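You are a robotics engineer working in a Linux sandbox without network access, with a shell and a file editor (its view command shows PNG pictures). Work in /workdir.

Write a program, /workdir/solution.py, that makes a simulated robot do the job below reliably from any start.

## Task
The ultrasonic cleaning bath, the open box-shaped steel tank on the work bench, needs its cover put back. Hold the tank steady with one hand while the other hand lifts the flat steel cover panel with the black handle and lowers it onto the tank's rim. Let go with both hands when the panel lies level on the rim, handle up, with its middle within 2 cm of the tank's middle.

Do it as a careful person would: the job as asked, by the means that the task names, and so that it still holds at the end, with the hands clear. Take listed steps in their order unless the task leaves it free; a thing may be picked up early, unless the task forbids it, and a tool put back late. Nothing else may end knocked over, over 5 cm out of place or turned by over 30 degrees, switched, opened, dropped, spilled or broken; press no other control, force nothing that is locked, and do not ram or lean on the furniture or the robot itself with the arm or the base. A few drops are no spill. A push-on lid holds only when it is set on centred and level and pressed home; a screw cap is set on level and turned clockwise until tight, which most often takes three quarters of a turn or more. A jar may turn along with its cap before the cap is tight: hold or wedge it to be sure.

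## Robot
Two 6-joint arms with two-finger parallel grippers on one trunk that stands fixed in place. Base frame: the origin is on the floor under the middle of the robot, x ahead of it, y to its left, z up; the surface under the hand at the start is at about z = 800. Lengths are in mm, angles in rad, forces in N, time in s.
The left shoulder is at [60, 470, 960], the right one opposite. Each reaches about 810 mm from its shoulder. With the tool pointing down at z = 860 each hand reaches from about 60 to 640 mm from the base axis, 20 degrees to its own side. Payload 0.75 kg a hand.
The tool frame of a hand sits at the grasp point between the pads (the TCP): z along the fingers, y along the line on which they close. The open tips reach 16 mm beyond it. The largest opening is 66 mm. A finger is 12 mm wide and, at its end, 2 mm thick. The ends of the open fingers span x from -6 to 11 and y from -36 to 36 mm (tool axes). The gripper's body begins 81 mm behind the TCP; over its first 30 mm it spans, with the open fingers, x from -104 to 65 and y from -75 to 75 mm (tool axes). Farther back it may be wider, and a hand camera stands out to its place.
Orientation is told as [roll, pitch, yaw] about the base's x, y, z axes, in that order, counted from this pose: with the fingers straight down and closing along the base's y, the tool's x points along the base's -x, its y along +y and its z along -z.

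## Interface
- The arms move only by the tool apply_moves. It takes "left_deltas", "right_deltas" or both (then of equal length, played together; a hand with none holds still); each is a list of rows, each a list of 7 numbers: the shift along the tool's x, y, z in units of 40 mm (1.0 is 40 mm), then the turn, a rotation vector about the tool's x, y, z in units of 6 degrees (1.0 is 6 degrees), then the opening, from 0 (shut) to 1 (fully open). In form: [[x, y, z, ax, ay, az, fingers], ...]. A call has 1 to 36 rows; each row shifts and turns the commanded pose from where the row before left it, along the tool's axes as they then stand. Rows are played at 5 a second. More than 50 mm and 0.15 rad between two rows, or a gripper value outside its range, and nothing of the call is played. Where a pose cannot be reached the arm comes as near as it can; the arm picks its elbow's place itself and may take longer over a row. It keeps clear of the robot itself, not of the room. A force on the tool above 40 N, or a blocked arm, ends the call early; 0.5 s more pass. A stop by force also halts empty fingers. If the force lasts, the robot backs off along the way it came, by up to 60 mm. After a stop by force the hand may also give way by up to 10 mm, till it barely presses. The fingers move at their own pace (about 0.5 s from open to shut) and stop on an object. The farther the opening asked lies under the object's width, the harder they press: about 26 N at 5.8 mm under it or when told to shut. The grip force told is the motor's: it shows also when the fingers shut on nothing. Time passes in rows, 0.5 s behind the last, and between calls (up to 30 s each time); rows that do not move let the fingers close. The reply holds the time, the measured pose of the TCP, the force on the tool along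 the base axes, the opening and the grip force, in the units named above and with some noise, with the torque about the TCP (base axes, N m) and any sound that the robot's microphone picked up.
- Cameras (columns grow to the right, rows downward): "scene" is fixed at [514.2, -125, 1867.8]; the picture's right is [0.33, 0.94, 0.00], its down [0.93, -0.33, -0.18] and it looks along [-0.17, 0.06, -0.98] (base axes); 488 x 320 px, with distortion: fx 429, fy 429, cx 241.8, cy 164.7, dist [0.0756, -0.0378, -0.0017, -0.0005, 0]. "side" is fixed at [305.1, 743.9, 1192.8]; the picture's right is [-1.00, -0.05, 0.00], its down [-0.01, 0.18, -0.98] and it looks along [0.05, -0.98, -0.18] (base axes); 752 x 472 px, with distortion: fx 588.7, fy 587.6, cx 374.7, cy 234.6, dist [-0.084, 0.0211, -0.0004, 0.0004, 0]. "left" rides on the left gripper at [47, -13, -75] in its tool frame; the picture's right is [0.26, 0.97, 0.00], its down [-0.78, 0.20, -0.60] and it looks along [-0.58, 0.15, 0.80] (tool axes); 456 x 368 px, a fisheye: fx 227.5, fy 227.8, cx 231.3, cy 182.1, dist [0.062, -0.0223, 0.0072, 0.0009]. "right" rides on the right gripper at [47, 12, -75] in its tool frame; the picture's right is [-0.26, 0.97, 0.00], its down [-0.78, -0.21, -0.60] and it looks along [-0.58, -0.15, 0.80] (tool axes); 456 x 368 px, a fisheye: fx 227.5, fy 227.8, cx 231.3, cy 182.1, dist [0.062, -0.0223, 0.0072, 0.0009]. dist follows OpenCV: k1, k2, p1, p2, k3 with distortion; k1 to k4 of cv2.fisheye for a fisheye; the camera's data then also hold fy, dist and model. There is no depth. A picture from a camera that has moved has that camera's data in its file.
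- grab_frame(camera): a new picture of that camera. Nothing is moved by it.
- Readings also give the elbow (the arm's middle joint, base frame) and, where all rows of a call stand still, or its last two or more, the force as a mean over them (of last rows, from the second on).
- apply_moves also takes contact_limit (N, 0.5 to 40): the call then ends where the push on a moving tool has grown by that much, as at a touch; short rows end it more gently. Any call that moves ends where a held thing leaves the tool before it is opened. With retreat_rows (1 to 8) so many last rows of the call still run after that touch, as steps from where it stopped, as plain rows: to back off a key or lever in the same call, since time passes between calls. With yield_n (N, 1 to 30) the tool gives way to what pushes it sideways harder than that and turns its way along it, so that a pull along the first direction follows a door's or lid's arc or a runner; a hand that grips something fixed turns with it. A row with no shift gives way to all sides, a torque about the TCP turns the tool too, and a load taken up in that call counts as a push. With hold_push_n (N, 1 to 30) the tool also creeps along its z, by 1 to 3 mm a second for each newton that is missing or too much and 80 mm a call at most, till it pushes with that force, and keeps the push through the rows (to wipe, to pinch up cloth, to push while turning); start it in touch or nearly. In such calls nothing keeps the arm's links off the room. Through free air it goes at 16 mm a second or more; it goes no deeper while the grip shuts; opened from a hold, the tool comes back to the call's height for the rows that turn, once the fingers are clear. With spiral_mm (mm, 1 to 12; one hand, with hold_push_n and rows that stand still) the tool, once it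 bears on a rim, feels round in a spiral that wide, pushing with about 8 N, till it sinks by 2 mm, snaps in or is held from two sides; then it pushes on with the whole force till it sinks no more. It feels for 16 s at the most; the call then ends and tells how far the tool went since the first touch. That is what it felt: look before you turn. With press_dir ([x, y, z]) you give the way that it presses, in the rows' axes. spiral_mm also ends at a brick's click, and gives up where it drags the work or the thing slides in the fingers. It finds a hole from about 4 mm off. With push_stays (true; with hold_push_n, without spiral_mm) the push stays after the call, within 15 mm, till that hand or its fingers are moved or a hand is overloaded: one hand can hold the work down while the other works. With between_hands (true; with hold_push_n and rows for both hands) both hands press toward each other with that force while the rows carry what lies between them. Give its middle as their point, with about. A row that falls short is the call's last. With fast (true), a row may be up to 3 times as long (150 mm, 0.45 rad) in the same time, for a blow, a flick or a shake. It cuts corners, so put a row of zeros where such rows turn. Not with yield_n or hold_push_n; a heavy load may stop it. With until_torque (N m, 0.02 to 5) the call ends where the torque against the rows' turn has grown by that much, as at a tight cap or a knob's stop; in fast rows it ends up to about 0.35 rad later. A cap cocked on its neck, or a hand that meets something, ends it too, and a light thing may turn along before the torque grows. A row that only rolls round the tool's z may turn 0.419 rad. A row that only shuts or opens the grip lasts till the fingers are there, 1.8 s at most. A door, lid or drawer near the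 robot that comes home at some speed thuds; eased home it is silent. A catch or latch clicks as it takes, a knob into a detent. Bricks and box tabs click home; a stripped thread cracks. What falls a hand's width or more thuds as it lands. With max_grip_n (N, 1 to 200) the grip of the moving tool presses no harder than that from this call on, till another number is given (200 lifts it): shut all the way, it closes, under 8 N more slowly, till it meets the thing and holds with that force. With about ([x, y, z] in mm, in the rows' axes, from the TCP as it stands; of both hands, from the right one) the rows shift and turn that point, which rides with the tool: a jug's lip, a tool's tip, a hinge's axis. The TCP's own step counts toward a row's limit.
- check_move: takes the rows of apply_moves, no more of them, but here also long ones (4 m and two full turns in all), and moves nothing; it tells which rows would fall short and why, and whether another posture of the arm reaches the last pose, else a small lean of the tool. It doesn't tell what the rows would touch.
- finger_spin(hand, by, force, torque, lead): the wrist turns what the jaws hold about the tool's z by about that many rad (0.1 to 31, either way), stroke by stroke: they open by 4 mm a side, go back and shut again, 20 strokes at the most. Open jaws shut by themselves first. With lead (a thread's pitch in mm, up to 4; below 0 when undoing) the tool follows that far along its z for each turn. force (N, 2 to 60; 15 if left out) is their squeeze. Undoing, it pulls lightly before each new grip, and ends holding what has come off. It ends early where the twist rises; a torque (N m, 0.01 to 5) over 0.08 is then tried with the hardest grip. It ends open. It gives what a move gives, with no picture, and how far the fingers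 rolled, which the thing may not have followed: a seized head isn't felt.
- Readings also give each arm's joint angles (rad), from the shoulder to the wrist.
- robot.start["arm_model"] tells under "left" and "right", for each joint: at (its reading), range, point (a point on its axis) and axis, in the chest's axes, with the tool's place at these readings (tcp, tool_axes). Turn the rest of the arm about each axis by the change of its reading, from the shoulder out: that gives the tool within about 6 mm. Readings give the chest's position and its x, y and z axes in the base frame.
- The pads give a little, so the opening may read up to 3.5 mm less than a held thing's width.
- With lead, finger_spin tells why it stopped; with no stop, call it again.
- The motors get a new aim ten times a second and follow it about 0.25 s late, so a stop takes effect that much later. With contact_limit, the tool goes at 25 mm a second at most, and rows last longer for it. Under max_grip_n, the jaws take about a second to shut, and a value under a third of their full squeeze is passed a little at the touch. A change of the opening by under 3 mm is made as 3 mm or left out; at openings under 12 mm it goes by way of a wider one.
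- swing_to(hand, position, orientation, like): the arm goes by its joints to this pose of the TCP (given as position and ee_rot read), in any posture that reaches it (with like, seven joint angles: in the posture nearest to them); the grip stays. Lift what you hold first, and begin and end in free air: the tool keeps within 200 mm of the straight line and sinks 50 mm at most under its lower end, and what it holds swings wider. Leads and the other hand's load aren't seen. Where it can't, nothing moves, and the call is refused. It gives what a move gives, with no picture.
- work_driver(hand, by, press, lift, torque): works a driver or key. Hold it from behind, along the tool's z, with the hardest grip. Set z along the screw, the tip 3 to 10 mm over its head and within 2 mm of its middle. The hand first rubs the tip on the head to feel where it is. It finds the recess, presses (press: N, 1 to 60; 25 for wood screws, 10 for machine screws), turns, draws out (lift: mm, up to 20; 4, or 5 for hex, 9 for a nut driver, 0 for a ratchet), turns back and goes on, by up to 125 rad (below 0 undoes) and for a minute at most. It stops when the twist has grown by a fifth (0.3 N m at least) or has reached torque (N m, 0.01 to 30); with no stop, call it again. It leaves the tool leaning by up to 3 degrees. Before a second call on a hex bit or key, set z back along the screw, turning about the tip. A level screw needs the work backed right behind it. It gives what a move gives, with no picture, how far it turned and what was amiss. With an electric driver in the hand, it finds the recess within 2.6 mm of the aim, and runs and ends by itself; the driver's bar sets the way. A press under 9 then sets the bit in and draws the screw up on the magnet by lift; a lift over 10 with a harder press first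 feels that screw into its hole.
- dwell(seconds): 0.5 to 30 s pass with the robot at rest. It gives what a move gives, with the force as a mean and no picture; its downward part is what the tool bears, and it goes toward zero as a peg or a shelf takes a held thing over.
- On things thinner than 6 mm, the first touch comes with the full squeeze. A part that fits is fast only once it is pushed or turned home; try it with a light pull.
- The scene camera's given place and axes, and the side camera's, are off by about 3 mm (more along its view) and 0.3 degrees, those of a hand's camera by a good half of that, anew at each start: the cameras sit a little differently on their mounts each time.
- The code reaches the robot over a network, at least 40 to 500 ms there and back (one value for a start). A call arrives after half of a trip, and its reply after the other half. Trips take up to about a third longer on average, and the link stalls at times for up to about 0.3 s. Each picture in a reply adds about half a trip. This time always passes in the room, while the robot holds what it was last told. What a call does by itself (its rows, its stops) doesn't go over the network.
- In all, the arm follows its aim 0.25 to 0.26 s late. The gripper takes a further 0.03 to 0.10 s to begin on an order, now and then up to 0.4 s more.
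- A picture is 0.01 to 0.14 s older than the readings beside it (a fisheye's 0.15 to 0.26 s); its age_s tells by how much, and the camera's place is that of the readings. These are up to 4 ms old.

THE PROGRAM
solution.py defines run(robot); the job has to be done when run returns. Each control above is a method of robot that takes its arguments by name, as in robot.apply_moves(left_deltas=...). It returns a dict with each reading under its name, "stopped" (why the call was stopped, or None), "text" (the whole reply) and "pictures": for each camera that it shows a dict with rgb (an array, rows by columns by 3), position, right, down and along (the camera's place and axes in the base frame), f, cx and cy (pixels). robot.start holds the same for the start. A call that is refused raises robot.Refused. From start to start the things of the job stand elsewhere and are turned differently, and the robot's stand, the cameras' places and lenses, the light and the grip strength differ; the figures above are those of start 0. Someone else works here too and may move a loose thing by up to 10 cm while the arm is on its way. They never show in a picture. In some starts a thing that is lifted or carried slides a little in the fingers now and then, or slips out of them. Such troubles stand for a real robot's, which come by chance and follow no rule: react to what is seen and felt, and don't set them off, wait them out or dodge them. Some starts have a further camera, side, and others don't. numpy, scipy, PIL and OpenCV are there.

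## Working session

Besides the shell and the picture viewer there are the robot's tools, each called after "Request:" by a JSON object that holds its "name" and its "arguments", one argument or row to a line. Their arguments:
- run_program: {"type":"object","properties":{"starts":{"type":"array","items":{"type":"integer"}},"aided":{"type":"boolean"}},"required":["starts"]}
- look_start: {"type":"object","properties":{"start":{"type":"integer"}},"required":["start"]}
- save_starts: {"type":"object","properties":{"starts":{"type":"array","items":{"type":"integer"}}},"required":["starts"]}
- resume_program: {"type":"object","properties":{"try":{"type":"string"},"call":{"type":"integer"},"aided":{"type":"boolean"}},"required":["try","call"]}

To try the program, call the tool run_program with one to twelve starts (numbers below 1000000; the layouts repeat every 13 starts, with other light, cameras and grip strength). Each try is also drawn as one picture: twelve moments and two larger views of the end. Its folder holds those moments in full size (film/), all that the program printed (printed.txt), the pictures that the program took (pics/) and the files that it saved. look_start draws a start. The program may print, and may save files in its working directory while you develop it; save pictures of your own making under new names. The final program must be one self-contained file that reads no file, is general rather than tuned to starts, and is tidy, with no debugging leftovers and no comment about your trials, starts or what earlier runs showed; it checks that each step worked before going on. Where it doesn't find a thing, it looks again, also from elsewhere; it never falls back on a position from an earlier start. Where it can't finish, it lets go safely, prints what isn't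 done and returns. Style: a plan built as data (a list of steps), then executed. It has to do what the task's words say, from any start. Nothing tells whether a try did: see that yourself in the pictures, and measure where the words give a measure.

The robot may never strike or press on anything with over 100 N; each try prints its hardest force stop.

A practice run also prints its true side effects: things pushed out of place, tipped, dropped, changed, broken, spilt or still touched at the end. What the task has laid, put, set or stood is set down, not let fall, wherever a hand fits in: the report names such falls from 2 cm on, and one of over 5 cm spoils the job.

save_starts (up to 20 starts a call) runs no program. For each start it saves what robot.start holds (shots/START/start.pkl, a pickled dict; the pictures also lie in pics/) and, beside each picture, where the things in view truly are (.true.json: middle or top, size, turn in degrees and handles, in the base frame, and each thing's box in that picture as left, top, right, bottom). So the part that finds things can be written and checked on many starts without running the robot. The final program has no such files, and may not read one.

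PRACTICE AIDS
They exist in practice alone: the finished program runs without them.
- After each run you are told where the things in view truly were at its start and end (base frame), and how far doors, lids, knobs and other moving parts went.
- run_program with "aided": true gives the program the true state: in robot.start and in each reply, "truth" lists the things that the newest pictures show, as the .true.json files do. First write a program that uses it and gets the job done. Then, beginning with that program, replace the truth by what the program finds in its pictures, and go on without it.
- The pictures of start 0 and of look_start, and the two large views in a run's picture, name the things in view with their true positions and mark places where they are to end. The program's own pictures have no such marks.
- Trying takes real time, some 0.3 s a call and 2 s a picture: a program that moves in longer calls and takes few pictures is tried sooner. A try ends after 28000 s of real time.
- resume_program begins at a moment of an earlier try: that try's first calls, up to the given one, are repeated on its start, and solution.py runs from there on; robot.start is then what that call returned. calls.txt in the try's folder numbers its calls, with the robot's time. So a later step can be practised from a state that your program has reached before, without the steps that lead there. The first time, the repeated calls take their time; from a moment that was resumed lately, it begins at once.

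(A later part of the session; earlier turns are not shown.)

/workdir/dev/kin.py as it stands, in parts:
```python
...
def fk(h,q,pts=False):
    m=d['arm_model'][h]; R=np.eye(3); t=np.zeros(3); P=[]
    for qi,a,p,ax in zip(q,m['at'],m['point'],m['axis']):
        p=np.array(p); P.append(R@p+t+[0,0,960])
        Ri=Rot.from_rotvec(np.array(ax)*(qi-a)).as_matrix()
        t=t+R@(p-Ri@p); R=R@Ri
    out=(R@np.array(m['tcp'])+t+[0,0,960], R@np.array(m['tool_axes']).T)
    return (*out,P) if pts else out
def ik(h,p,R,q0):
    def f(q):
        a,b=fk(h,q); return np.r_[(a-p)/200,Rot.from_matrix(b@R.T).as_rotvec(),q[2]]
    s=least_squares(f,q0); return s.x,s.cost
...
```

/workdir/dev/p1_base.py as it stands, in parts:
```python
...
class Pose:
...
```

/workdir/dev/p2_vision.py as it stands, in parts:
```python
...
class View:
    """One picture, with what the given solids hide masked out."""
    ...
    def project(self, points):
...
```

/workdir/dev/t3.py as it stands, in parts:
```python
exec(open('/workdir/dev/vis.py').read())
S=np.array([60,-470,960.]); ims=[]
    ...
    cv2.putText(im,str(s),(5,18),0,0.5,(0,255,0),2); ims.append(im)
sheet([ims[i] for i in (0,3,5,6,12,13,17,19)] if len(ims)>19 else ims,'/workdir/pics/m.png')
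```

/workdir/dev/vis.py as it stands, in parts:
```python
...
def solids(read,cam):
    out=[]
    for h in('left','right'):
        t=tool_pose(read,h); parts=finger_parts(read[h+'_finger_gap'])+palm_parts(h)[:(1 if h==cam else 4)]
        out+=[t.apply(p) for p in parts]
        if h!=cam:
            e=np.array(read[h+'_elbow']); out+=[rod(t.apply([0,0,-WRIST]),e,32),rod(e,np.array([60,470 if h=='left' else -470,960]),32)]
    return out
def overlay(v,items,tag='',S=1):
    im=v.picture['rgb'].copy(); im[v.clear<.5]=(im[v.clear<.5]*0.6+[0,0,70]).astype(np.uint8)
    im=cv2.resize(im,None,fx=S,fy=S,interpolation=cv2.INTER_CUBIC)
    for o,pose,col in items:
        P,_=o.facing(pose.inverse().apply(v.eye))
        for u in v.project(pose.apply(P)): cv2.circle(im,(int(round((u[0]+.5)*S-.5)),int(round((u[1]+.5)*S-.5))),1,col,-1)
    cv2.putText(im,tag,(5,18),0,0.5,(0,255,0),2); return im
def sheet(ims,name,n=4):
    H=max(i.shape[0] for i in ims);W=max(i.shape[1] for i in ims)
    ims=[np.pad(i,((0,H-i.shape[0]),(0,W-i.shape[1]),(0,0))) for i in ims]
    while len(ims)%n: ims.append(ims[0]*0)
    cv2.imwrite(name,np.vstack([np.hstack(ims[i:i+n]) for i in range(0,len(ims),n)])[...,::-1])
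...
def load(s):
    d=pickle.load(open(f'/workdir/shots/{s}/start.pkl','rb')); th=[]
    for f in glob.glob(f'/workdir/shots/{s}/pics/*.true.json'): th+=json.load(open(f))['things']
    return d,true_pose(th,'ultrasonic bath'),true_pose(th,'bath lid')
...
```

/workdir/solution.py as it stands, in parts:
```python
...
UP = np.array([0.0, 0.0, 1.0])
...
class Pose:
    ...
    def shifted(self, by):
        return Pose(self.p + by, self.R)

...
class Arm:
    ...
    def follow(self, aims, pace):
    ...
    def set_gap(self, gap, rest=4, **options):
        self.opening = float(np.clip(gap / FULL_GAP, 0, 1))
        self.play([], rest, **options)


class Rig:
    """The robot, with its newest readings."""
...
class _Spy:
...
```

Request:
{"name": "run_program", "arguments": {
  "starts": [4],
  "aided": true
}}

```text
start 4: the program ran to its end; ended at 83 s after 71 calls; force stops 0; side effects: none; picture: runs/005_start4/film.png
truly, at the start (base frame, mm): ultrasonic bath middle [448.0, 100.0, 890.0], turned 90.0 degrees; bath lid middle [394.0, -206.0, 816.0], turned -8.0 degrees; ultrasonic bath timer knob middle [544.0, 134.0, 832.0], turned to 0.0 degrees (shut 0.0, open 270.0); air duster trigger key middle [300.0, -500.0, 969.0], slid to -0.0 (shut 0.0, open 2.0); macro pad a key middle [516.0, 345.0, 820.0], slid to -0.0 (shut 0.0, open 4.0); macro pad middle [540.0, 300.0, 810.0], turned -90.0 degrees
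truly, at the end (base frame, mm): ultrasonic bath middle [448.0, 100.0, 890.0], turned 90.0 degrees; bath lid middle [432.0, 87.0, 996.0], turned 90.0 degrees; air duster trigger key middle [300.0, -500.0, 969.0], slid to -0.0 (shut 0.0, open 2.0); air duster middle [342.0, -500.0, 883.0], turned 90.0 degrees; macro pad d key middle [516.0, 273.0, 820.0], slid to -0.0 (shut 0.0, open 4.0); macro pad c key middle [516.0, 297.0, 820.0], slid to -0.0 (shut 0.0, open 4.0); macro pad power switch middle [519.0, 248.0, 818.0], turned to -0.0 degrees (shut 0.0, open 24.0); macro pad b key middle [516.0, 321.0, 820.0], slid to -0.0 (shut 0.0, open 4.0); macro pad a key middle [516.0, 345.0, 820.0], slid to -0.0 (shut 0.0, open 4.0); macro pad middle [540.0, 300.0, 810.0], turned -90.0 degrees; ultrasonic bath timer knob middle [545.0, 133.0, 832.0], turned to 0.0 degrees (shut 0.0, open 270.0); battery tester test key middle [528.0, 432.0, 822.0], slid to -0.0 (shut 0.0, open 2.0); battery tester middle [550.0, 450.0, 814.0], turned -90.0 degrees; key switch middle [650.0, 250.0, 810.0], turned -90.0 degrees; key switch middle [650.0, 290.0, 810.0], turned -90.0 degrees; switch tray middle [650.0, 290.0, 806.0], turned -90.0 degrees
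truly, parts that move: ultrasonic bath timer knob turns from 0 (shut) to 270 (open) degrees: 0 at the start, 0 to 0 on the way, 0 at the end; air duster trigger key slides from 0 (shut) to 2 (open) mm: -0 at the start, -0 to -0 on the way, -0 at the end; macro pad a key slides from 0 (shut) to 4 (open) mm: -0 at the start, -0 to -0 on the way, -0 at the end; battery tester test key slides from 0 (shut) to 2 (open) mm: -0 at the start, -0 to -0 on the way, -0 at the end; macro pad c key slides from 0 (shut) to 4 (open) mm: -0 at the start, -0 to -0 on the way, -0 at the end; macro pad d key slides from 0 (shut) to 4 (open) mm: -0 at the start, -0 to -0 on the way, -0 at the end; macro pad b key slides from 0 (shut) to 4 (open) mm: -0 at the start, -0 to -0 on the way, -0 at the end; macro pad power switch turns from 0 (shut) to 24 (open) degrees: -0 at the start, -0 to -0 on the way, -0 at the end
6] [-1.7  1.4 -0.1] F[10.  15.1 15.5] sp556 g7.2/33.5 L44.5/5.5 
        TRUE lid [449.0, 103.0, 996.0] y90 t0 z980  tank [448.0, 100.0, 890.0] y90 t0 z800  T [-0.35, 0.11, 0.14] q [0.958, 0.672, 0.0, 1.007, 0.237, 0.503, -1.049]
  lower_cove r t66 n2 p[ 441.   112.3 1013.6] lag[ -0.3  -2.8 -27.5] [-2.1  1.7 -0.1] F[11.3 15.5 16.1] sp555 g7.2/33.1 L44.5/5.7 
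        TRUE lid [449.0, 103.0, 996.0] y90 t0 z980  tank [448.0, 100.0, 890.0] y90 t0 z800  T [-0.39, 0.18, 0.18] q [0.96, 0.668, 0.0, 1.021, 0.244, 0.482, -1.056]
    look 12 scene TRUE lid [449.0, 103.0, 996.0] y90 t0 z980  tank [448.0, 100.0, 890.0] y90 t0 z800
    look 13 left TRUE lid [449.0, 103.0, 996.0] y90 t0 z980  tank [448.0, 100.0, 890.0] y90 t0 z800
    look 14 right TRUE lid [449.0, 103.0, 996.0] y90 t0 z980  tank [448.0, 100.0, 890.0] y90 t0 z800
STEP release_cover
  release_co r t68 n4 p[ 440.9  112.1 1013.6] lag[ -0.2  -2.6 -27.5] [-2.1  1.8 -0.3] F[-6.3 -9.6 -3.6] sp555 g28.1/0.0 L44.5/6.0 
        TRUE lid [449.0, 103.0, 996.0] y90 t0 z980  tank [448.0, 100.0, 890.0] y90 t0 z800  T [0.31, -0.09, -0.1] q [0.958, 0.667, 0.0, 1.021, 0.246, 0.483, -1.061]
  release_co r t70 n5 p[ 434.9  105.9 1013.1] lag[-4.5  0.9 -8.2] [-3.8  2.8  0.4] F[15.  17.7  8.5] sp539 g27.4/0.1 L44.5/5.6 
        TRUE lid [449.0, 103.0, 996.0] y90 t0 z980  tank [448.0, 100.0, 890.0] y90 t0 z800  T [-0.12, 0.28, 0.05] q [0.969, 0.614, 0.0, 1.145, 0.253, 0.36, -1.04]
  release_co r t71 n5 p[ 425.4  106.  1018.4] lag[0.6 4.4 5.7] [-2.3  2.   0.2] F[ -9.6 -14.7  -5.4] sp545 g28.1/0.0 L44.5/6.1 
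        TRUE lid [447.0, 103.0, 996.0] y90 t0 z980  tank [448.0, 100.0, 890.0] y90 t0 z800  T [0.32, -0.11, -0.06] q [0.981, 0.609, 0.0, 1.098, 0.194, 0.473, -0.983]
  release_co r t77 n26 p[ 193.2 -527.6 1115.8] lag[ 6.8  7.6 41.2] [-4.2  2.5  0. ] F[ -5.3   5.1 -11.1] sp383 g28.1/0.0 L44.5/5.9 
        TRUE lid [432.0, 87.0, 996.0] y90 t0 z980  tank [448.0, 100.0, 890.0] y90 t0 z800  T [-0.12, -0.34, 0.01] q [-0.525, -0.686, 0.0, 1.97, 0.089, 1.855, -0.501]
    look 15 scene TRUE lid [432.0, 87.0, 996.0] y90 t0 z980  tank [448.0, 100.0, 890.0] y90 t0 z800
STEP release_tank
  release_ta l t79 n6 p[354.1 216.  931.7] lag[ 2.5 -1.7  5.4] [-0.4 -0.8 -0.1] F[-4.   2.6 -0.6] sp195 g66.1/0.0 L66.1/0.0 
  release_ta l t83 n16 p[ 315.9  257.1 1035.7] lag[ 1.4 -0.3 13. ] [-0.9 -1.5  0.3] F[  2.9  -0.9 -11.1] sp185 g66.1/0.0 L66.1/0.0 
    look 16 scene TRUE lid [432.0, 87.0, 996.0] y90 t0 z980  tank [448.0, 100.0, 890.0] y90 t0 z800
```

```bash
cd /workdir; cut -c1-215 runs/005_start4/printed.txt | head -95
```

```text
STEP park
  park       l t2 n9 p[ 282.7  379.8 1134.5] lag[-2.7  0.2  2.5] [ 0.5 -0.2 -0.2] F[10.8 -5.2  8.5] sp445 g66.1/0.2 L66.1/0.2 
  park       r t6 n14 p[ 198.1 -521.8 1152.5] lag[1.9 1.8 4.5] [-1.  -0.1  0.2] F[ -2.9   2.7 -10. ] sp420 g66.1/0.0 L66.1/0.1 
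STEP find_tank
    look 0 scene TRUE lid [394.0, -206.0, 816.0] y-8 t0 z800  tank [448.0, 100.0, 890.0] y90 t0 z800
    fit 0 scene RIM p[445.3 106.1 799.5] y89.8 up[ 0. -0.] d[-0.7 -0.9 -0.5] m0.97 n152 h0.00 sp3.0
    fit 0 scene RIM p[445.3  78.  799.2] y89.8 up[0. 0.] d[-0.7 -2.  -0.8] m0.77 n120 h0.00 sp3.1
STEP find_cover
    look 1 scene TRUE lid [394.0, -206.0, 816.0] y-8 t0 z800  tank [448.0, 100.0, 890.0] y90 t0 z800
    fit 1 scene LID p[ 391.7 -198.4  799.5] y171.8 up[ 0. -0.] d[-0.3  0.6 -0.5] m0.99 n185 h1.00 sp2.6
    fit 1 scene LID p[ 391.4 -198.4  799.7] y171.8 up[ 0. -0.] d[14.4 -2.4 -0.3] m0.99 n185 h1.00 sp2.6
    fit 1 scene LID p[ 392.  -198.5  799.3] y171.7 up[ 0. -0.] d[-15.    3.5  -0.7] m0.99 n185 h1.00 sp2.6
STEP hold_tank
  hold_tank  l t11 n0 p[ 320.1  280.8 1039.5] lag[-2.   0.3  5.5] [-0.6 -0.8 -0.2] F[10.6 -7.1  0.6] sp176 g66.1/0.1 L66.1/0.1 
  hold_tank  l t13 n7 p[323.  277.7 941.5] lag[-1.3 -0.2  0.5] [-0.1 -0.1 -0.1] F[ 4.2  0.9 11. ] sp136 g66.1/0.0 L66.1/0.0 
    look 2 left TRUE lid [394.0, -206.0, 816.0] y-8 t0 z800  tank [448.0, 100.0, 890.0] y90 t0 z800
    fit 2 left TANK p[432.9  86.4 792.3] y86.4 up[-1.8 -2.9] d[-12.4 -19.7  -7.7] m0.89 n93 h0.00 sp1.8
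  hold_tank  l t15 n6 p[334.7 234.8 929.2] lag[ 2.6 -3.2  3.2] [-0.4 -0.5 -0.2] F[-8.4  5.6  5.4] sp169 g66.1/0.1 L66.1/0.1 
  hold_tank  l t16 n2 p[337.9 231.5 930.6] lag[ 3.3 -3.   4.4] [-0.6 -0.8  0. ] F[-7.6  4.1  8.7] sp174 g66.1/0.0 L66.1/0.0 
    look 3 left TRUE lid [394.0, -206.0, 816.0] y-8 t0 z800  tank [448.0, 100.0, 890.0] y90 t0 z800
    fit 3 left TANK p[434.8  86.4 794.2] y86.4 up[-2.  -2.7] d[ 1.9 -0.   1.9] m0.86 n76 h0.00 sp1.4
  hold_tank  l t18 n5 p[352.8 217.  933.9] lag[ 3.8 -2.7  3.2] [-0.3 -0.6 -0.1] F[-7.7  6.7  5.7] sp193 g66.1/0.1 L66.1/0.1 
  hold_tank  l t22 n8 p[355.2 218.2 932.9] lag[ 1.4 -3.9  4.2] [-0.2 -0.7 -0.6] F[-7.1  6.8  8.3] sp194 g44.5/6.1 L44.5/6.1 
STEP reach_handle
    grip cost 2.4 lean 46 roll -33 off 0 gap 28 yaw -8
  reach_hand r t26 n16 p[ 392.2 -187.3 1091.4] lag[ 1.5  2.3 -1.9] [-0.6 -0.5 -0.1] F[ -6.4 -15.3  -6. ] sp495 g42.2/0.1 L44.5/5.5 
  reach_hand r t28 n11 p[ 393.4 -182.   915.4] lag[ 0.3 -3.  -5.9] [-1.1 -0.   0.1] F[0.6 3.5 5.8] sp438 g42.2/0.0 L44.5/5.9 
    look 4 right TRUE lid [394.0, -206.0, 816.0] y-8 t0 z800  tank [448.0, 100.0, 890.0] y90 t0 z800
    fit 4 right LID p[ 397.1 -198.4  803.1] y-7.1 up[-0.8  0.2] d[5.4 0.1 3.1] m0.84 n69 h0.92 sp2.4
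  reach_hand r t31 n7 p[ 398.4 -183.6  858.8] lag[ 0.  -4.  -6.2] [-1.2  0.2  0.2] F[-0.1  3.2  6. ] sp431 g42.2/0.0 L44.5/6.0 
    look 5 right TRUE lid [394.0, -206.0, 816.0] y-8 t0 z800  tank [448.0, 100.0, 890.0] y90 t0 z800
    fit 5 right LID p[ 397.2 -198.4  802.9] y-6.8 up[-0.4  0.1] d[ 0.  -0.  -0.2] m0.73 n61 h0.78 sp1.3
  reach_hand r t32 n3 p[ 398.6 -184.7  850.7] lag[-0.1 -4.1 -6.5] [-1.1  0.5  0.1] F[1.2 4.2 5.8] sp429 g28.1/0.0 L44.5/5.8 
  reach_hand r t33 n4 p[ 397.7 -192.3  836.9] lag[-0.3 -5.3 -6.5] [-0.9  0.4  0.1] F[0.8 3.8 4.9] sp423 g28.1/0.1 L44.5/5.9 
    look 6 right TRUE lid [394.0, -206.0, 816.0] y-8 t0 z800  tank [448.0, 100.0, 890.0] y90 t0 z800
    fit 6 right LID p[ 396.8 -197.8  802.4] y-6.7 up[-0.2  0.4] d[-0.4  0.7 -0.5] m0.62 n50 h0.54 sp2.4
  reach_hand r t35 n3 p[ 397.7 -194.8  832.4] lag[-1.  -5.3 -5.8] [-1.1  0.5  0.1] F[0.6 4.2 6. ] sp420 g28.1/0.0 L44.5/6.0 
STEP grip_handle
  grip_handl r t37 n5 p[ 397.3 -195.9  831.5] lag[-0.6 -4.2 -4.9] [-0.9  0.2  0.2] F[-0.3  1.6  4.2] sp420 g7.2/33.7 L44.5/6.4 
        TRUE lid [393.0, -209.0, 816.0] y-9 t0 z800  tank [448.0, 100.0, 890.0] y90 t0 z800  T [-0.28, -0.07, -0.21] q [1.065, 0.611, 0.0, 1.806, -1.068, 1.182, 1.604]
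STEP lift_cover
  lift_cover r t38 n5 p[ 395.2 -199.5  834.3] lag[ 1.5 -0.6 12.3] [ 0.9 -1.   0.1] F[  6.8  12.4 -12.5] sp420 g7.2/32.5 L44.5/5.5 
  lift_cover r t40 n4 p[ 397.3 -196.8  851.6] lag[ 1.5  0.3 12.2] [ 0.8 -1.  -0.1] F[  7.3  12.4 -11.8] sp419 g7.2/32.9 L44.5/5.8 
    look 7 right TRUE lid [393.0, -209.0, 835.0] y-9 t2 z816  tank [448.0, 100.0, 890.0] y90 t0 z800
    fit 7 right LID p[ 394.3 -203.5  820.5] y-8.2 up[-0.8  0. ] d[-2.5 -4.9 -2. ] m0.72 n31 h1.00 sp2.6
  lift_cover r t43 n13 p[ 398.2 -194.4 1055.4] lag[-0.8 -1.7 15.7] [ 1.5 -1.   0.3] F[  1.8   1.  -10.6] sp476 g7.2/33.3 L44.5/5.6 
    look 8 right TRUE lid [393.0, -203.0, 1037.0] y-9 t1 z1018  tank [448.0, 100.0, 890.0] y90 t0 z800
    fit 8 right LID p[ 394.9 -202.1 1024.1] y-8.7 up[0.3 1. ] d[ 0.4 -0.4 -0.4] m0.84 n36 h1.00 sp2.9
STEP carry_cover
  carry_cove r t44 n3 p[ 398.1 -193.4 1066.4] lag[-0.8 -3.3 15.8] [ 1.5 -1.   0.2] F[  0.6   0.9 -11.5] sp480 g7.2/32.8 L44.5/5.6 
  carry_cove r t51 n31 p[ 419.    81.7 1078.8] lag[2.1 1.5 0.6] [ 0.3 -0.3  0.1] F[-16.3 -20.6  -8.7] sp553 g7.2/33.2 L44.5/5.7 
    look 9 right TRUE lid [425.0, 73.0, 1060.0] y90 t4 z1039  tank [448.0, 100.0, 890.0] y90 t0 z800
    fit 9 right LID p[ 425.6   79.8 1046.3] y89.9 up[-0.1  0.1] d[-0.7  0.3 -1. ] m0.85 n40 h1.00 sp3.0
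  carry_cove r t54 n7 p[ 437.3  108.1 1038.9] lag[3.4 1.4 2.2] [ 0.9 -0.4 -0.2] F[-16.7 -22.   -6.3] sp568 g7.2/32.8 L44.5/6.0 
STEP lower_cover
    look 10 scene TRUE lid [443.0, 99.0, 1021.0] y91 t4 z998  tank [448.0, 100.0, 890.0] y90 t0 z800
    look 11 left TRUE lid [443.0, 99.0, 1021.0] y91 t4 z998  tank [448.0, 100.0, 890.0] y90 t0 z800
  lower_cove r t55 n2 p[ 438.7  109.5 1041.1] lag[ 2. -0. -5.] [ 0.2  0.2 -0.1] F[1.7 2.9 4.9] sp568 g7.2/33.2 L44.5/6.0 
        TRUE lid [445.0, 101.0, 1023.0] y91 t3 z1002  tank [448.0, 100.0, 890.0] y90 t0 z800  T [-0.41, 0.12, 0.07] q [0.96, 0.667, 0.0, 0.902, 0.185, 0.648, -0.988]
  lower_cove r t56 n2 p[ 439.2  109.7 1035.5] lag[ 1.5 -0.2 -4.4] [ 0.2  0.1 -0.2] F[2.9 4.  4.8] sp567 g7.2/33.2 L44.5/5.6 
        TRUE lid [445.0, 101.0, 1017.0] y91 t3 z997  tank [448.0, 100.0, 890.0] y90 t0 z800  T [-0.34, 0.1, 0.07] q [0.96, 0.67, 0.0, 0.916, 0.19, 0.634, -0.995]
  lower_cove r t57 n2 p[ 439.3  109.6 1029.8] lag[ 1.4 -0.1 -3.7] [ 0.3 -0.  -0.1] F[2.8 4.2 5.6] sp565 g7.2/33.1 L44.5/6.3 
        TRUE lid [446.0, 101.0, 1011.0] y91 t3 z991  tank [448.0, 100.0, 890.0] y90 t0 z800  T [-0.32, 0.12, 0.08] q [0.958, 0.67, 0.0, 0.934, 0.195, 0.614, -1.0]
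  lower_cove r t58 n2 p[ 439.5  109.6 1025.2] lag[ 1.2 -0.1 -4.1] [ 0.2  0.1 -0.1] F[2.7 4.6 5.4] sp563 g7.2/32.9 L44.5/5.8 
        TRUE lid [446.0, 101.0, 1007.0] y90 t3 z986  tank [448.0, 100.0, 890.0] y90 t0 z800  T [-0.33, 0.12, 0.07] q [0.958, 0.672, 0.0, 0.946, 0.199, 0.6, -1.005]
  lower_cove r t59 n2 p[ 439.4  109.5 1019.6] lag[ 1.3 -0.  -3.5] [ 0.3  0.  -0.1] F[2.3 4.4 4. ] sp562 g7.2/33.1 L44.5/6.1 
        TRUE lid [446.0, 101.0, 1001.0] y90 t3 z980  tank [448.0, 100.0, 890.0] y90 t0 z800  T [-0.38, 0.14, 0.08] q [0.958, 0.674, 0.0, 0.962, 0.204, 0.585, -1.012]
  lower_cove r t60 n2 p[ 439.5  109.9 1016.2] lag[ 1.2 -0.4 -5.1] [ 0.2  0.4 -0.3] F[3.4 4.5 7.2] sp560 g7.2/33.1 L44.5/6.0 
        TRUE lid [447.0, 101.0, 998.0] y90 t2 z980  tank [448.0, 100.0, 890.0] y90 t0 z800  T [-0.38, 0.03, 0.07] q [0.958, 0.674, 0.0, 0.974, 0.209, 0.567, -1.021]
  lower_cove r t61 n2 p[ 440.   110.6 1014. ] lag[ 0.7 -1.1 -7.9] [-0.2  0.5 -0.2] F[5.3 8.5 8.1] sp559 g7.2/32.6 L44.5/5.5 
        TRUE lid [447.0, 101.0, 996.0] y90 t0 z980  tank [448.0, 100.0, 890.0] y90 t0 z800  T [-0.39, 0.14, 0.09] q [0.958, 0.675, 0.0, 0.984, 0.216, 0.55, -1.026]
  lower_cove r t62 n2 p[ 440.4  111.5 1013.7] lag[  0.3  -2.  -12.6] [-0.9  0.8 -0.1] F[11.7 15.9 12.1] sp558 g7.2/33.5 L44.5/6.0 
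        TRUE lid [448.0, 102.0, 996.0] y90 t0 z980  tank [448.0, 100.0, 890.0] y90 t0 z800  T [-0.38, 0.12, 0.08] q [0.958, 0.675, 0.0, 0.993, 0.225, 0.531, -1.033]
  lower_cove r t64 n2 p[ 440.6  112.  1013.6] lag[  0.1  -2.5 -17.5] [-1.3  1.  -0.2] F[10.  14.9 13.7] sp557 g7.2/32.7 L44.5/5.6 
        TRUE lid [448.0, 103.0, 996.0] y90 t0 z980  tank [448.0, 100.0, 890.0] y90 t0 z800  T [-0.35, 0.14, 0.13] q [0.958, 0.674, 0.0, 1.0, 0.232, 0.515, -1.042]
  lower_cove r t65 n2 p[ 441.1  112.3 1013.7] lag[ -0.4  -2.8 -22.6] [-1.7  1.4 -0.1] F[10.  15.1 15.5] sp556 g7.2/33.5 L44.5/5.5 
        TRUE lid [449.0, 103.0, 996.0] y90 t0 z980  tank [448.0, 100.0, 890.0] y90 t0 z800  T [-0.35, 0.11, 0.14] q [0.958, 0.672, 0.0, 1.007, 0.237, 0.503, -1.049]
  lower_cove r t66 n2 p[ 441.   112.3 1013.6] lag[ -0.3  -2.8 -27.5] [-2.1  1.7 -0.1] F[11.3 15.5 16.1] sp555 g7.2/33.1 L44.5/5.7 
        TRUE lid [449.0, 103.0, 996.0] y90 t0 z980  tank [448.0, 100.0, 890.0] y90 t0 z800  T [-0.39, 0.18, 0.18] q [0.96, 0.668, 0.0, 1.021, 0.244, 0.482, -1.056]
    look 12 scene TRUE lid [449.0, 103.0, 996.0] y90 t0 z980  tank [448.0, 100.0, 890.0] y90 t0 z800
    look 13 left TRUE lid [449.0, 103.0, 996.0] y90 t0 z980  tank [448.0, 100.0, 890.0] y90 t0 z800
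    look 14 right TRUE lid [449.0, 103.0, 996.0] y90 t0 z980  tank [448.0, 100.0, 890.0] y90 t0 z800
STEP release_cover
  release_co r t68 n4 p[ 440.9  112.1 1013.6] lag[ -0.2  -2.6 -27.5] [-2.1  1.8 -0.3] F[-6.3 -9.6 -3.6] sp555 g28.1/0.0 L44.5/6.0 
        TRUE lid [449.0, 103.0, 996.0] y90 t0 z980  tank [448.0, 100.0, 890.0] y90 t0 z800  T [0.31, -0.09, -0.1] q [0.958, 0.667, 0.0, 1.021, 0.246, 0.483, -1.061]
  release_co r t70 n5 p[ 434.9  105.9 1013.1] lag[-4.5  0.9 -8.2] [-3.8  2.8  0.4] F[15.  17.7  8.5] sp539 g27.4/0.1 L44.5/5.6 
        TRUE lid [449.0, 103.0, 996.0] y90 t0 z980  tank [448.0, 100.0, 890.0] y90 t0 z800  T [-0.12, 0.28, 0.05] q [0.969, 0.614, 0.0, 1.145, 0.253, 0.36, -1.04]
  release_co r t71 n5 p[ 425.4  106.  1018.4] lag[0.6 4.4 5.7] [-2.3  2.   0.2] F[ -9.6 -14.7  -5.4] sp545 g28.1/0.0 L44.5/6.1 
        TRUE lid [447.0, 103.0, 996.0] y90 t0 z980  tank [448.0, 100.0, 890.0] y90 t0 z800  T [0.32, -0.11, -0.06] q [0.981, 0.609, 0.0, 1.098, 0.194, 0.473, -0.983]
  release_co r t77 n26 p[ 193.2 -527.6 1115.8] lag[ 6.8  7.6 41.2] [-4.2  2.5  0. ] F[ -5.3   5.1 -11.1] sp383 g28.1/0.0 L44.5/5.9 
        TRUE lid [432.0, 87.0, 996.0] y90 t0 z980  tank [448.0, 100.0, 890.0] y90 t0 z800  T [-0.12, -0.34, 0.01] q [-0.525, -0.686, 0.0, 1.97, 0.089, 1.855, -0.501]
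    look 15 scene TRUE lid [432.0, 87.0, 996.0] y90 t0 z980  tank [448.0, 100.0, 890.0] y90 t0 z800
STEP release_tank
  release_ta l t79 n6 p[354.1 216.  931.7] lag[ 2.5 -1.7  5.4] [-0.4 -0.8 -0.1] F[-4.   2.6 -0.6] sp195 g66.1/0.0 L66.1/0.0 
  release_ta l t83 n16 p[ 315.9  257.1 1035.7] lag[ 1.4 -0.3 13. ] [-0.9 -1.5  0.3] F[  2.9  -0.9 -11.1] sp185 g66.1/0.0 L66.1/0.0 
```

View /workdir/runs/005_start4/film.png

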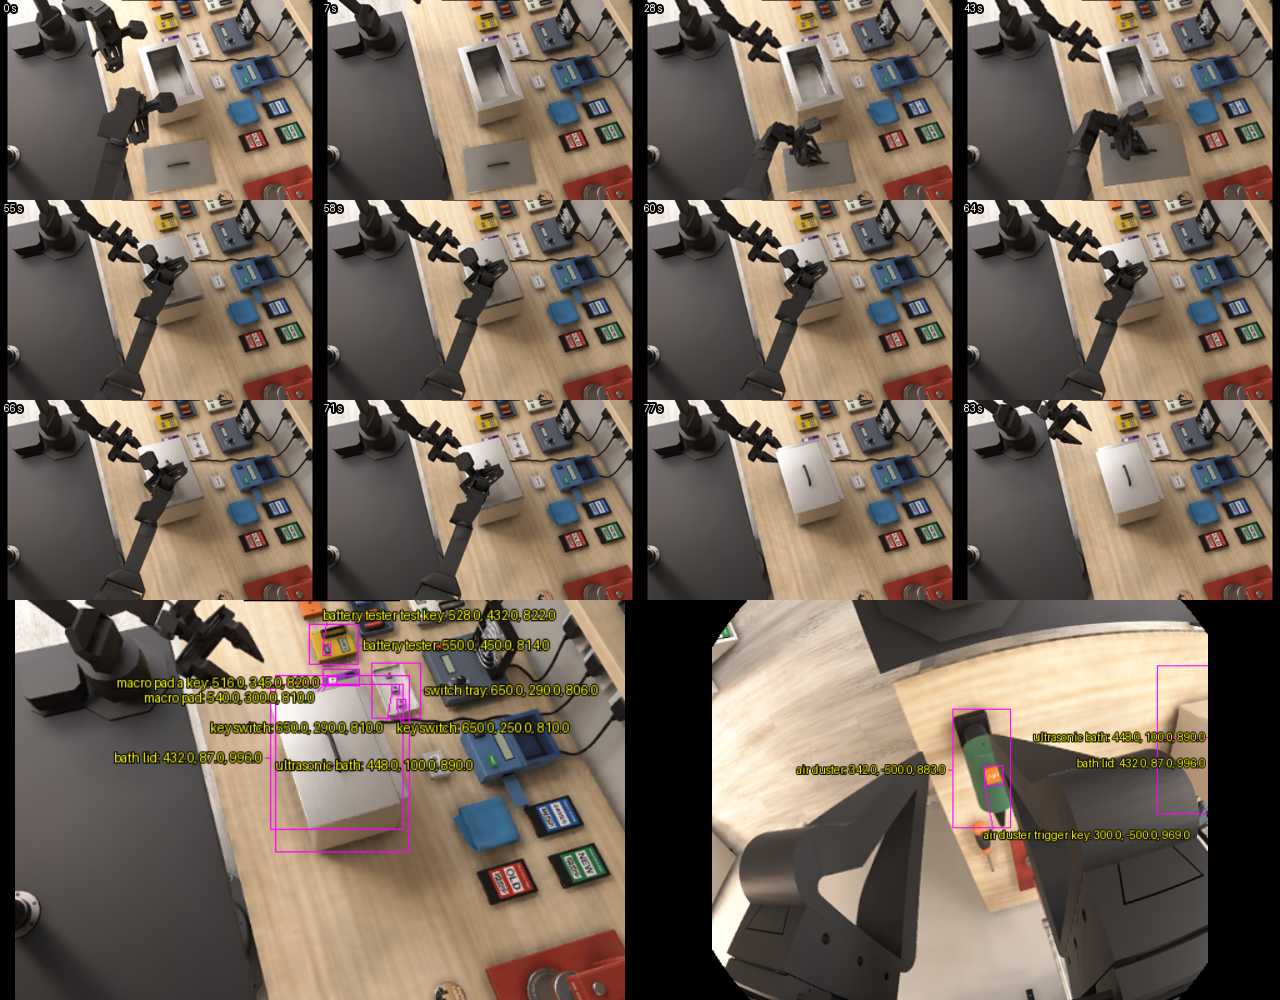

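```bash
cd /workdir; sed -n 28,71p runs/005_start4/calls.txt | tr '\n' ';'; cp solution.py /tmp/sol_a.py; cat >> solution.py <<'E'
def run(robot):
    rig = Rig(_Spy(robot)); r = rig.right
    print(robot.start['text'])
    r.set_gap(28); print(rig.reading['text'])
    for i in range(8):
        r.follow([r.command.shifted(6*UP)], 6)
    print(rig.reading['text'])
E
```

```text
28 43.2 s grab_frame;29 44.5 s apply_moves;30 51.3 s apply_moves;31 51.4 s grab_frame;32 53.5 s apply_moves;33 53.6 s grab_frame;34 53.7 s grab_frame;35 54.8 s apply_moves;36 54.9 s grab_frame;37 55.9 s apply_moves;38 56.0 s grab_frame;39 57.0 s apply_moves;40 57.0 s grab_frame;41 58.1 s apply_moves;42 58.1 s grab_frame;43 59.2 s apply_moves;44 59.2 s grab_frame;45 60.3 s apply_moves;46 60.3 s grab_frame;47 61.3 s apply_moves;48 61.4 s grab_frame;49 62.4 s apply_moves;50 62.5 s grab_frame;51 63.5 s apply_moves;52 63.6 s grab_frame;53 64.6 s apply_moves;54 64.7 s grab_frame;55 65.7 s apply_moves;56 65.7 s grab_frame;57 65.8 s grab_frame;58 66.0 s grab_frame;59 66.1 s grab_frame;60 68.0 s apply_moves;61 68.0 s grab_frame;62 69.6 s apply_moves;63 69.7 s grab_frame;64 71.3 s apply_moves;65 71.4 s grab_frame;66 77.2 s apply_moves;67 77.3 s grab_frame;68 77.4 s grab_frame;69 79.4 s apply_moves;70 83.2 s apply_moves;71 83.3 s grab_frame;
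```

Request:
{"name": "resume_program", "arguments": {
  "try": "runs/005_start4",
  "call": 55,
  "aided": true
}}

```text
start 4: the program ran to its end; ended at 75 s after 9 calls; force stops 0; side effects: bath is still touched; picture: runs/006_start4/film.png
truly, at the start (base frame, mm): ultrasonic bath middle [448.0, 100.0, 890.0], turned 90.0 degrees; bath lid middle [394.0, -206.0, 816.0], turned -8.0 degrees; ultrasonic bath timer knob middle [544.0, 134.0, 832.0], turned to 0.0 degrees (shut 0.0, open 270.0); air duster trigger key middle [300.0, -500.0, 969.0], slid to -0.0 (shut 0.0, open 2.0); macro pad a key middle [516.0, 345.0, 820.0], slid to -0.0 (shut 0.0, open 4.0); macro pad middle [540.0, 300.0, 810.0], turned -90.0 degrees
truly, at the end (base frame, mm): ultrasonic bath middle [448.0, 100.0, 890.0], turned 90.0 degrees; bath lid middle [448.0, 102.0, 996.0], turned 90.0 degrees; ultrasonic bath timer knob middle [545.0, 133.0, 832.0], turned to 0.0 degrees (shut 0.0, open 270.0); macro pad a key middle [516.0, 345.0, 820.0], slid to -0.0 (shut 0.0, open 4.0); macro pad middle [540.0, 300.0, 810.0], turned -90.0 degrees; battery tester test key middle [528.0, 432.0, 822.0], slid to -0.0 (shut 0.0, open 2.0); label tape middle [670.0, 80.0, 809.0], turned -90.0 degrees; key switch middle [650.0, 250.0, 810.0], turned -90.0 degrees; battery tester middle [550.0, 450.0, 814.0], turned -90.0 degrees; key switch middle [650.0, 290.0, 810.0], turned -90.0 degrees; switch tray middle [650.0, 290.0, 806.0], turned -90.0 degrees; key switch middle [650.0, 330.0, 810.0], turned -90.0 degrees; label printer power switch middle [769.0, 108.0, 847.0], turned to -0.0 degrees (shut 0.0, open 24.0); label printer print key middle [770.0, 40.0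, 847.0], slid to -0.0 (shut 0.0, open 2.0); microfibre cloth middle [720.0, -81.0, 812.0], its own corners [[679.0, -29.0, 803.0], [673.0, -38.0, 809.0], [657.0, -47.0, 809.0], [676.0, -30.0, 821.0]], 29% lying open; printed bracket middle [530.0, 580.0, 809.0], turned -90.0 degrees
truly, parts that move: ultrasonic bath timer knob turns from 0 (shut) to 270 (open) degrees: 0 at the start, 0 to 0 on the way, 0 at the end; air duster trigger key slides from 0 (shut) to 2 (open) mm: -0 at the start, -0 to -0 on the way, -0 at the end; macro pad a key slides from 0 (shut) to 4 (open) mm: -0 at the start, -0 to -0 on the way, -0 at the end; battery tester test key slides from 0 (shut) to 2 (open) mm: -0 at the start, -0 to -0 on the way, -0 at the end; badge press ram slides from 0 (shut) to 60 (open) mm: -0 at the start, -0 to -0 on the way, -0 at the end; label printer power switch turns from 0 (shut) to 24 (open) degrees: -0 at the start, -0 to -0 on the way, -0 at the end; label printer print key slides from 0 (shut) to 2 (open) mm: -0 at the start, -0 to -0 on the way, -0 at the end; fan tester speed dial turns from 0 (shut) to 240 (open) degrees: 0 at the start, 0 to 0 on the way, 0 at the end
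t_position: [440.9, 112.2, 1013.5]
right_ee_rot: [-0.81, -0.646, 2.147]
right_wrist_force: [-6.6, -10.9, -4.4]
right_mean force: [-3.56, -5.13, -1.81]
right_wrist_torque: [0.3, -0.11, -0.06]
right_finger_gap: 28.1
right_grasp_force: 0.1
right_joint angles: [0.958, 0.667, 0.0, 1.021, 0.246, 0.483, -1.061]
right_elbow: [193.8, -280.0, 1159.0]
right hand out of reach, approached as far as the arm can: row 1 (row 1: the arm can't take that pose from this posture; short by 0.0 mm and 0.052 rad)
right joints allow a turn about the tool's z of: [4.014, -1.92]
chest position: [-0.2, 0.2, 960.0]
chest axes: [[1.0, 0.0, 0.0002], [0.0, 1.0, -0.0002], [-0.0002, 0.0002, 1.0]]
             r t68 n2 p[ 440.7  112.8 1012.6] lag[ 0.3 -0.4  6.9] [-2.5  1.3 -0. ] F[12.4 16.6 13.5] sp547 g27.4/0.0 L44.5/5.8 
             r t69 n2 p[ 440.   111.8 1012.7] lag[ 1.   0.6 12.8] [-2.3  1.2 -0.1] F[-2.8 -3.9  3.3] sp547 g27.4/0.1 L44.5/6.0 
             r t70 n2 p[ 439.4  110.5 1012.8] lag[ 1.6  1.9 18.7] [-1.5  1.  -0.1] F[-7.3 -8.4  0.8] sp548 g27.4/0.0 L44.5/5.7 
             r t71 n2 p[ 439.3  109.8 1013.1] lag[ 1.7  2.6 24.4] [-1.   0.6 -0.2] F[ -6.8 -10.8  -1.1] sp549 g27.7/0.1 L44.5/5.1 
             r t72 n2 p[ 438.5  109.  1013.9] lag[ 2.5  3.4 29.6] [-0.1  0.3 -0.4] F[-13. -18.  -5.] sp551 g28.1/0.0 L44.5/5.9 
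             r t73 n2 p[ 439.   109.1 1017.7] lag[ 2.   3.3 31.8] [-0.   0.4 -0.4] F[-11.8 -16.   -4.3] sp552 g28.1/0.0 L44.5/5.6 
             r t74 n2 p[ 438.8  108.5 1020. ] lag[ 2.2  3.9 35.5] [ 0.2  0.1 -0.4] F[-11.4 -13.6  -5.8] sp553 g28.1/0.0 L44.5/5.5 
             r t75 n2 p[ 438.9  108.5 1024.3] lag[ 2.1  3.9 37.2] [ 0.3  0.  -0.3] F[-10.3 -12.8  -6.6] sp555 g28.1/0.1 L44.5/5.9 
time: 75.3
left_position: [355.7, 217.9, 932.9]
left_ee_rot: [0.3, -1.386, -1.134]
left_wrist_force: [-6.5, 7.5, 3.4]
left_wrist_torque: [-0.02, 0.02, 0.15]
left_finger_gap: 44.5
left_grasp_force: 5.9
left_joint angles: [0.581, 0.119, 0.0, 2.683, -0.281, -1.063, 0.038]
left_elbow: [139.0, 417.8, 1250.9]
right_position: [438.9, 108.5, 1024.3]
right_ee_rot: [-0.805, -0.644, 2.145]
right_wrist_force: [-10.3, -12.8, -6.6]
right_wrist_torque: [0.26, -0.13, -0.07]
right_finger_gap: 28.1
right_grasp_force: 0.1
right_joint angles: [0.956, 0.646, 0.0, 1.019, 0.244, 0.511, -1.058]
right_elbow: [191.0, -283.1, 1163.9]
right joints allow a turn about the tool's z of: [4.014, -1.92]
chest position: [-0.2, 0.2, 960.0]
chest axes: [[1.0, 0.0, 0.0002], [0.0, 1.0, -0.0002], [-0.0002, 0.0002, 1.0]]
```

```bash
cd /workdir; head -45 runs/006_start4/printed.txt | grep -v "^left\|^chest" | cut -c1-250; python - <<'E'
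import sys; sys.path.insert(0,'/workdir/dev')
from kin import *
np.set_printoptions(precision=3)
q=[0.958, 0.667, 0.0, 1.021, 0.246, 0.483, -1.061]
p,R=fk('right',q); print(p)
Rc=Rot.from_rotvec(np.radians([-2.1,1.7,-.1])).as_matrix()@R
for dz in (20,10,0,-10,-20,-27.5):
    print(dz,ik('right',p+[0,-2.8,dz],Rc,q))
E
```

```text
time: 65.7
right_position: [441.0, 112.4, 1013.5]
right_ee_rot: [-0.808, -0.648, 2.141]
right_wrist_force: [11.0, 15.0, 17.3]
right_wrist_torque: [-0.35, 0.17, 0.19]
right_finger_gap: 7.2
right_grasp_force: 33.0
right_joint angles: [0.96, 0.668, 0.0, 1.021, 0.244, 0.482, -1.056]
right_elbow: [193.8, -280.0, 1159.0]
right joints allow a turn about the tool's z of: [4.014, -1.92]
             r t68 n4 p[ 440.9  112.2 1013.5] lag[0.1 0.2 0. ] [ 0.   0.1 -0.3] F[ -6.6 -10.9  -4.4] sp555 g28.1/0.1 L44.5/5.5 
time: 67.5
right_position: [440.9, 112.2, 1013.5]
right_ee_rot: [-0.81, -0.646, 2.147]
right_wrist_force: [-6.6, -10.9, -4.4]
right_mean force: [-3.56, -5.13, -1.81]
right_wrist_torque: [0.3, -0.11, -0.06]
right_finger_gap: 28.1
right_grasp_force: 0.1
right_joint angles: [0.958, 0.667, 0.0, 1.021, 0.246, 0.483, -1.061]
right_elbow: [193.8, -280.0, 1159.0]
right hand out of reach, approached as far as the arm can: row 1 (row 1: the arm can't take that pose from this posture; short by 0.0 mm and 0.052 rad)
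right joints allow a turn about the tool's z of: [4.014, -1.92]
             r t68 n2 p[ 440.7  112.8 1012.6] lag[ 0.3 -0.4  6.9] [-2.5  1.3 -0. ] F[12.4 16.6 13.5] sp547 g27.4/0.0 L44.5/5.8 
[ 441.465  111.866 1013.73 ]
20 (array([ 0.955,  0.672,  0.   ,  0.92 ,  0.2  ,  0.623, -1.004]), np.float64(3.809734123665672e-30))
10 (array([ 0.955,  0.674, -0.   ,  0.95 ,  0.21 ,  0.592, -1.015]), np.float64(1.714545756753766e-18))
0 (array([ 0.955,  0.677,  0.   ,  0.977,  0.22 ,  0.562, -1.027]), np.float64(5.834101970685338e-21))
-10 (array([ 0.955,  0.682,  0.   ,  1.003,  0.231,  0.532, -1.04 ]), np.float64(7.602539139004202e-24))
-20 (array([ 0.955,  0.687,  0.   ,  1.026,  0.243,  0.504, -1.054]), np.float64(9.089570607080561e-24))
-27.5 (array([ 0.955,  0.693, -0.   ,  1.042,  0.252,  0.484, -1.065]), np.float64(9.363912126379549e-22))
```

```bash
cd /workdir; cat > dev/t4.py <<'E'
exec(open('/workdir/dev/vis.py').read())
L=pickle.load(open(f'/workdir/runs/{sys.argv[1]}/log.pkl','rb')); ims=[]
for i in map(int,sys.argv[2:]):
    e=L[i]; v=View(e['pic'],solids(e['read'],e['cam'])+e['hiding']); items=[]
    for f in e['fits'][:1] if e['cam']=='scene' else e['fits']: items.append((globals()[f['outline']],Pose(*f['pose']),(0,255,0)))
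    im=overlay(v,items,f"{i} {e['tag']}",S=1 if e['cam']!='scene' else 3)
    if e['cam']=='scene':
        c=Pose(*e['fits'][0]['pose']).p if e['fits'] else np.array([448,100,980.])
        u=np.clip((v.project(c)*3).astype(int),[300,250],np.array(im.shape[1::-1])-[300,250]); im=im[u[1]-250:u[1]+250,u[0]-300:u[0]+300].copy(); cv2.putText(im,f"{i} {e['tag']}",(5,18),0,0.5,(0,255,0),2)
    ims.append(im)
sheet(ims,'/workdir/pics/m.png',min(3,len(ims)))
E
python dev/t4.py 005_start4 4 5 6 7 11 13 10 12 15
```

```text
(no output)
```

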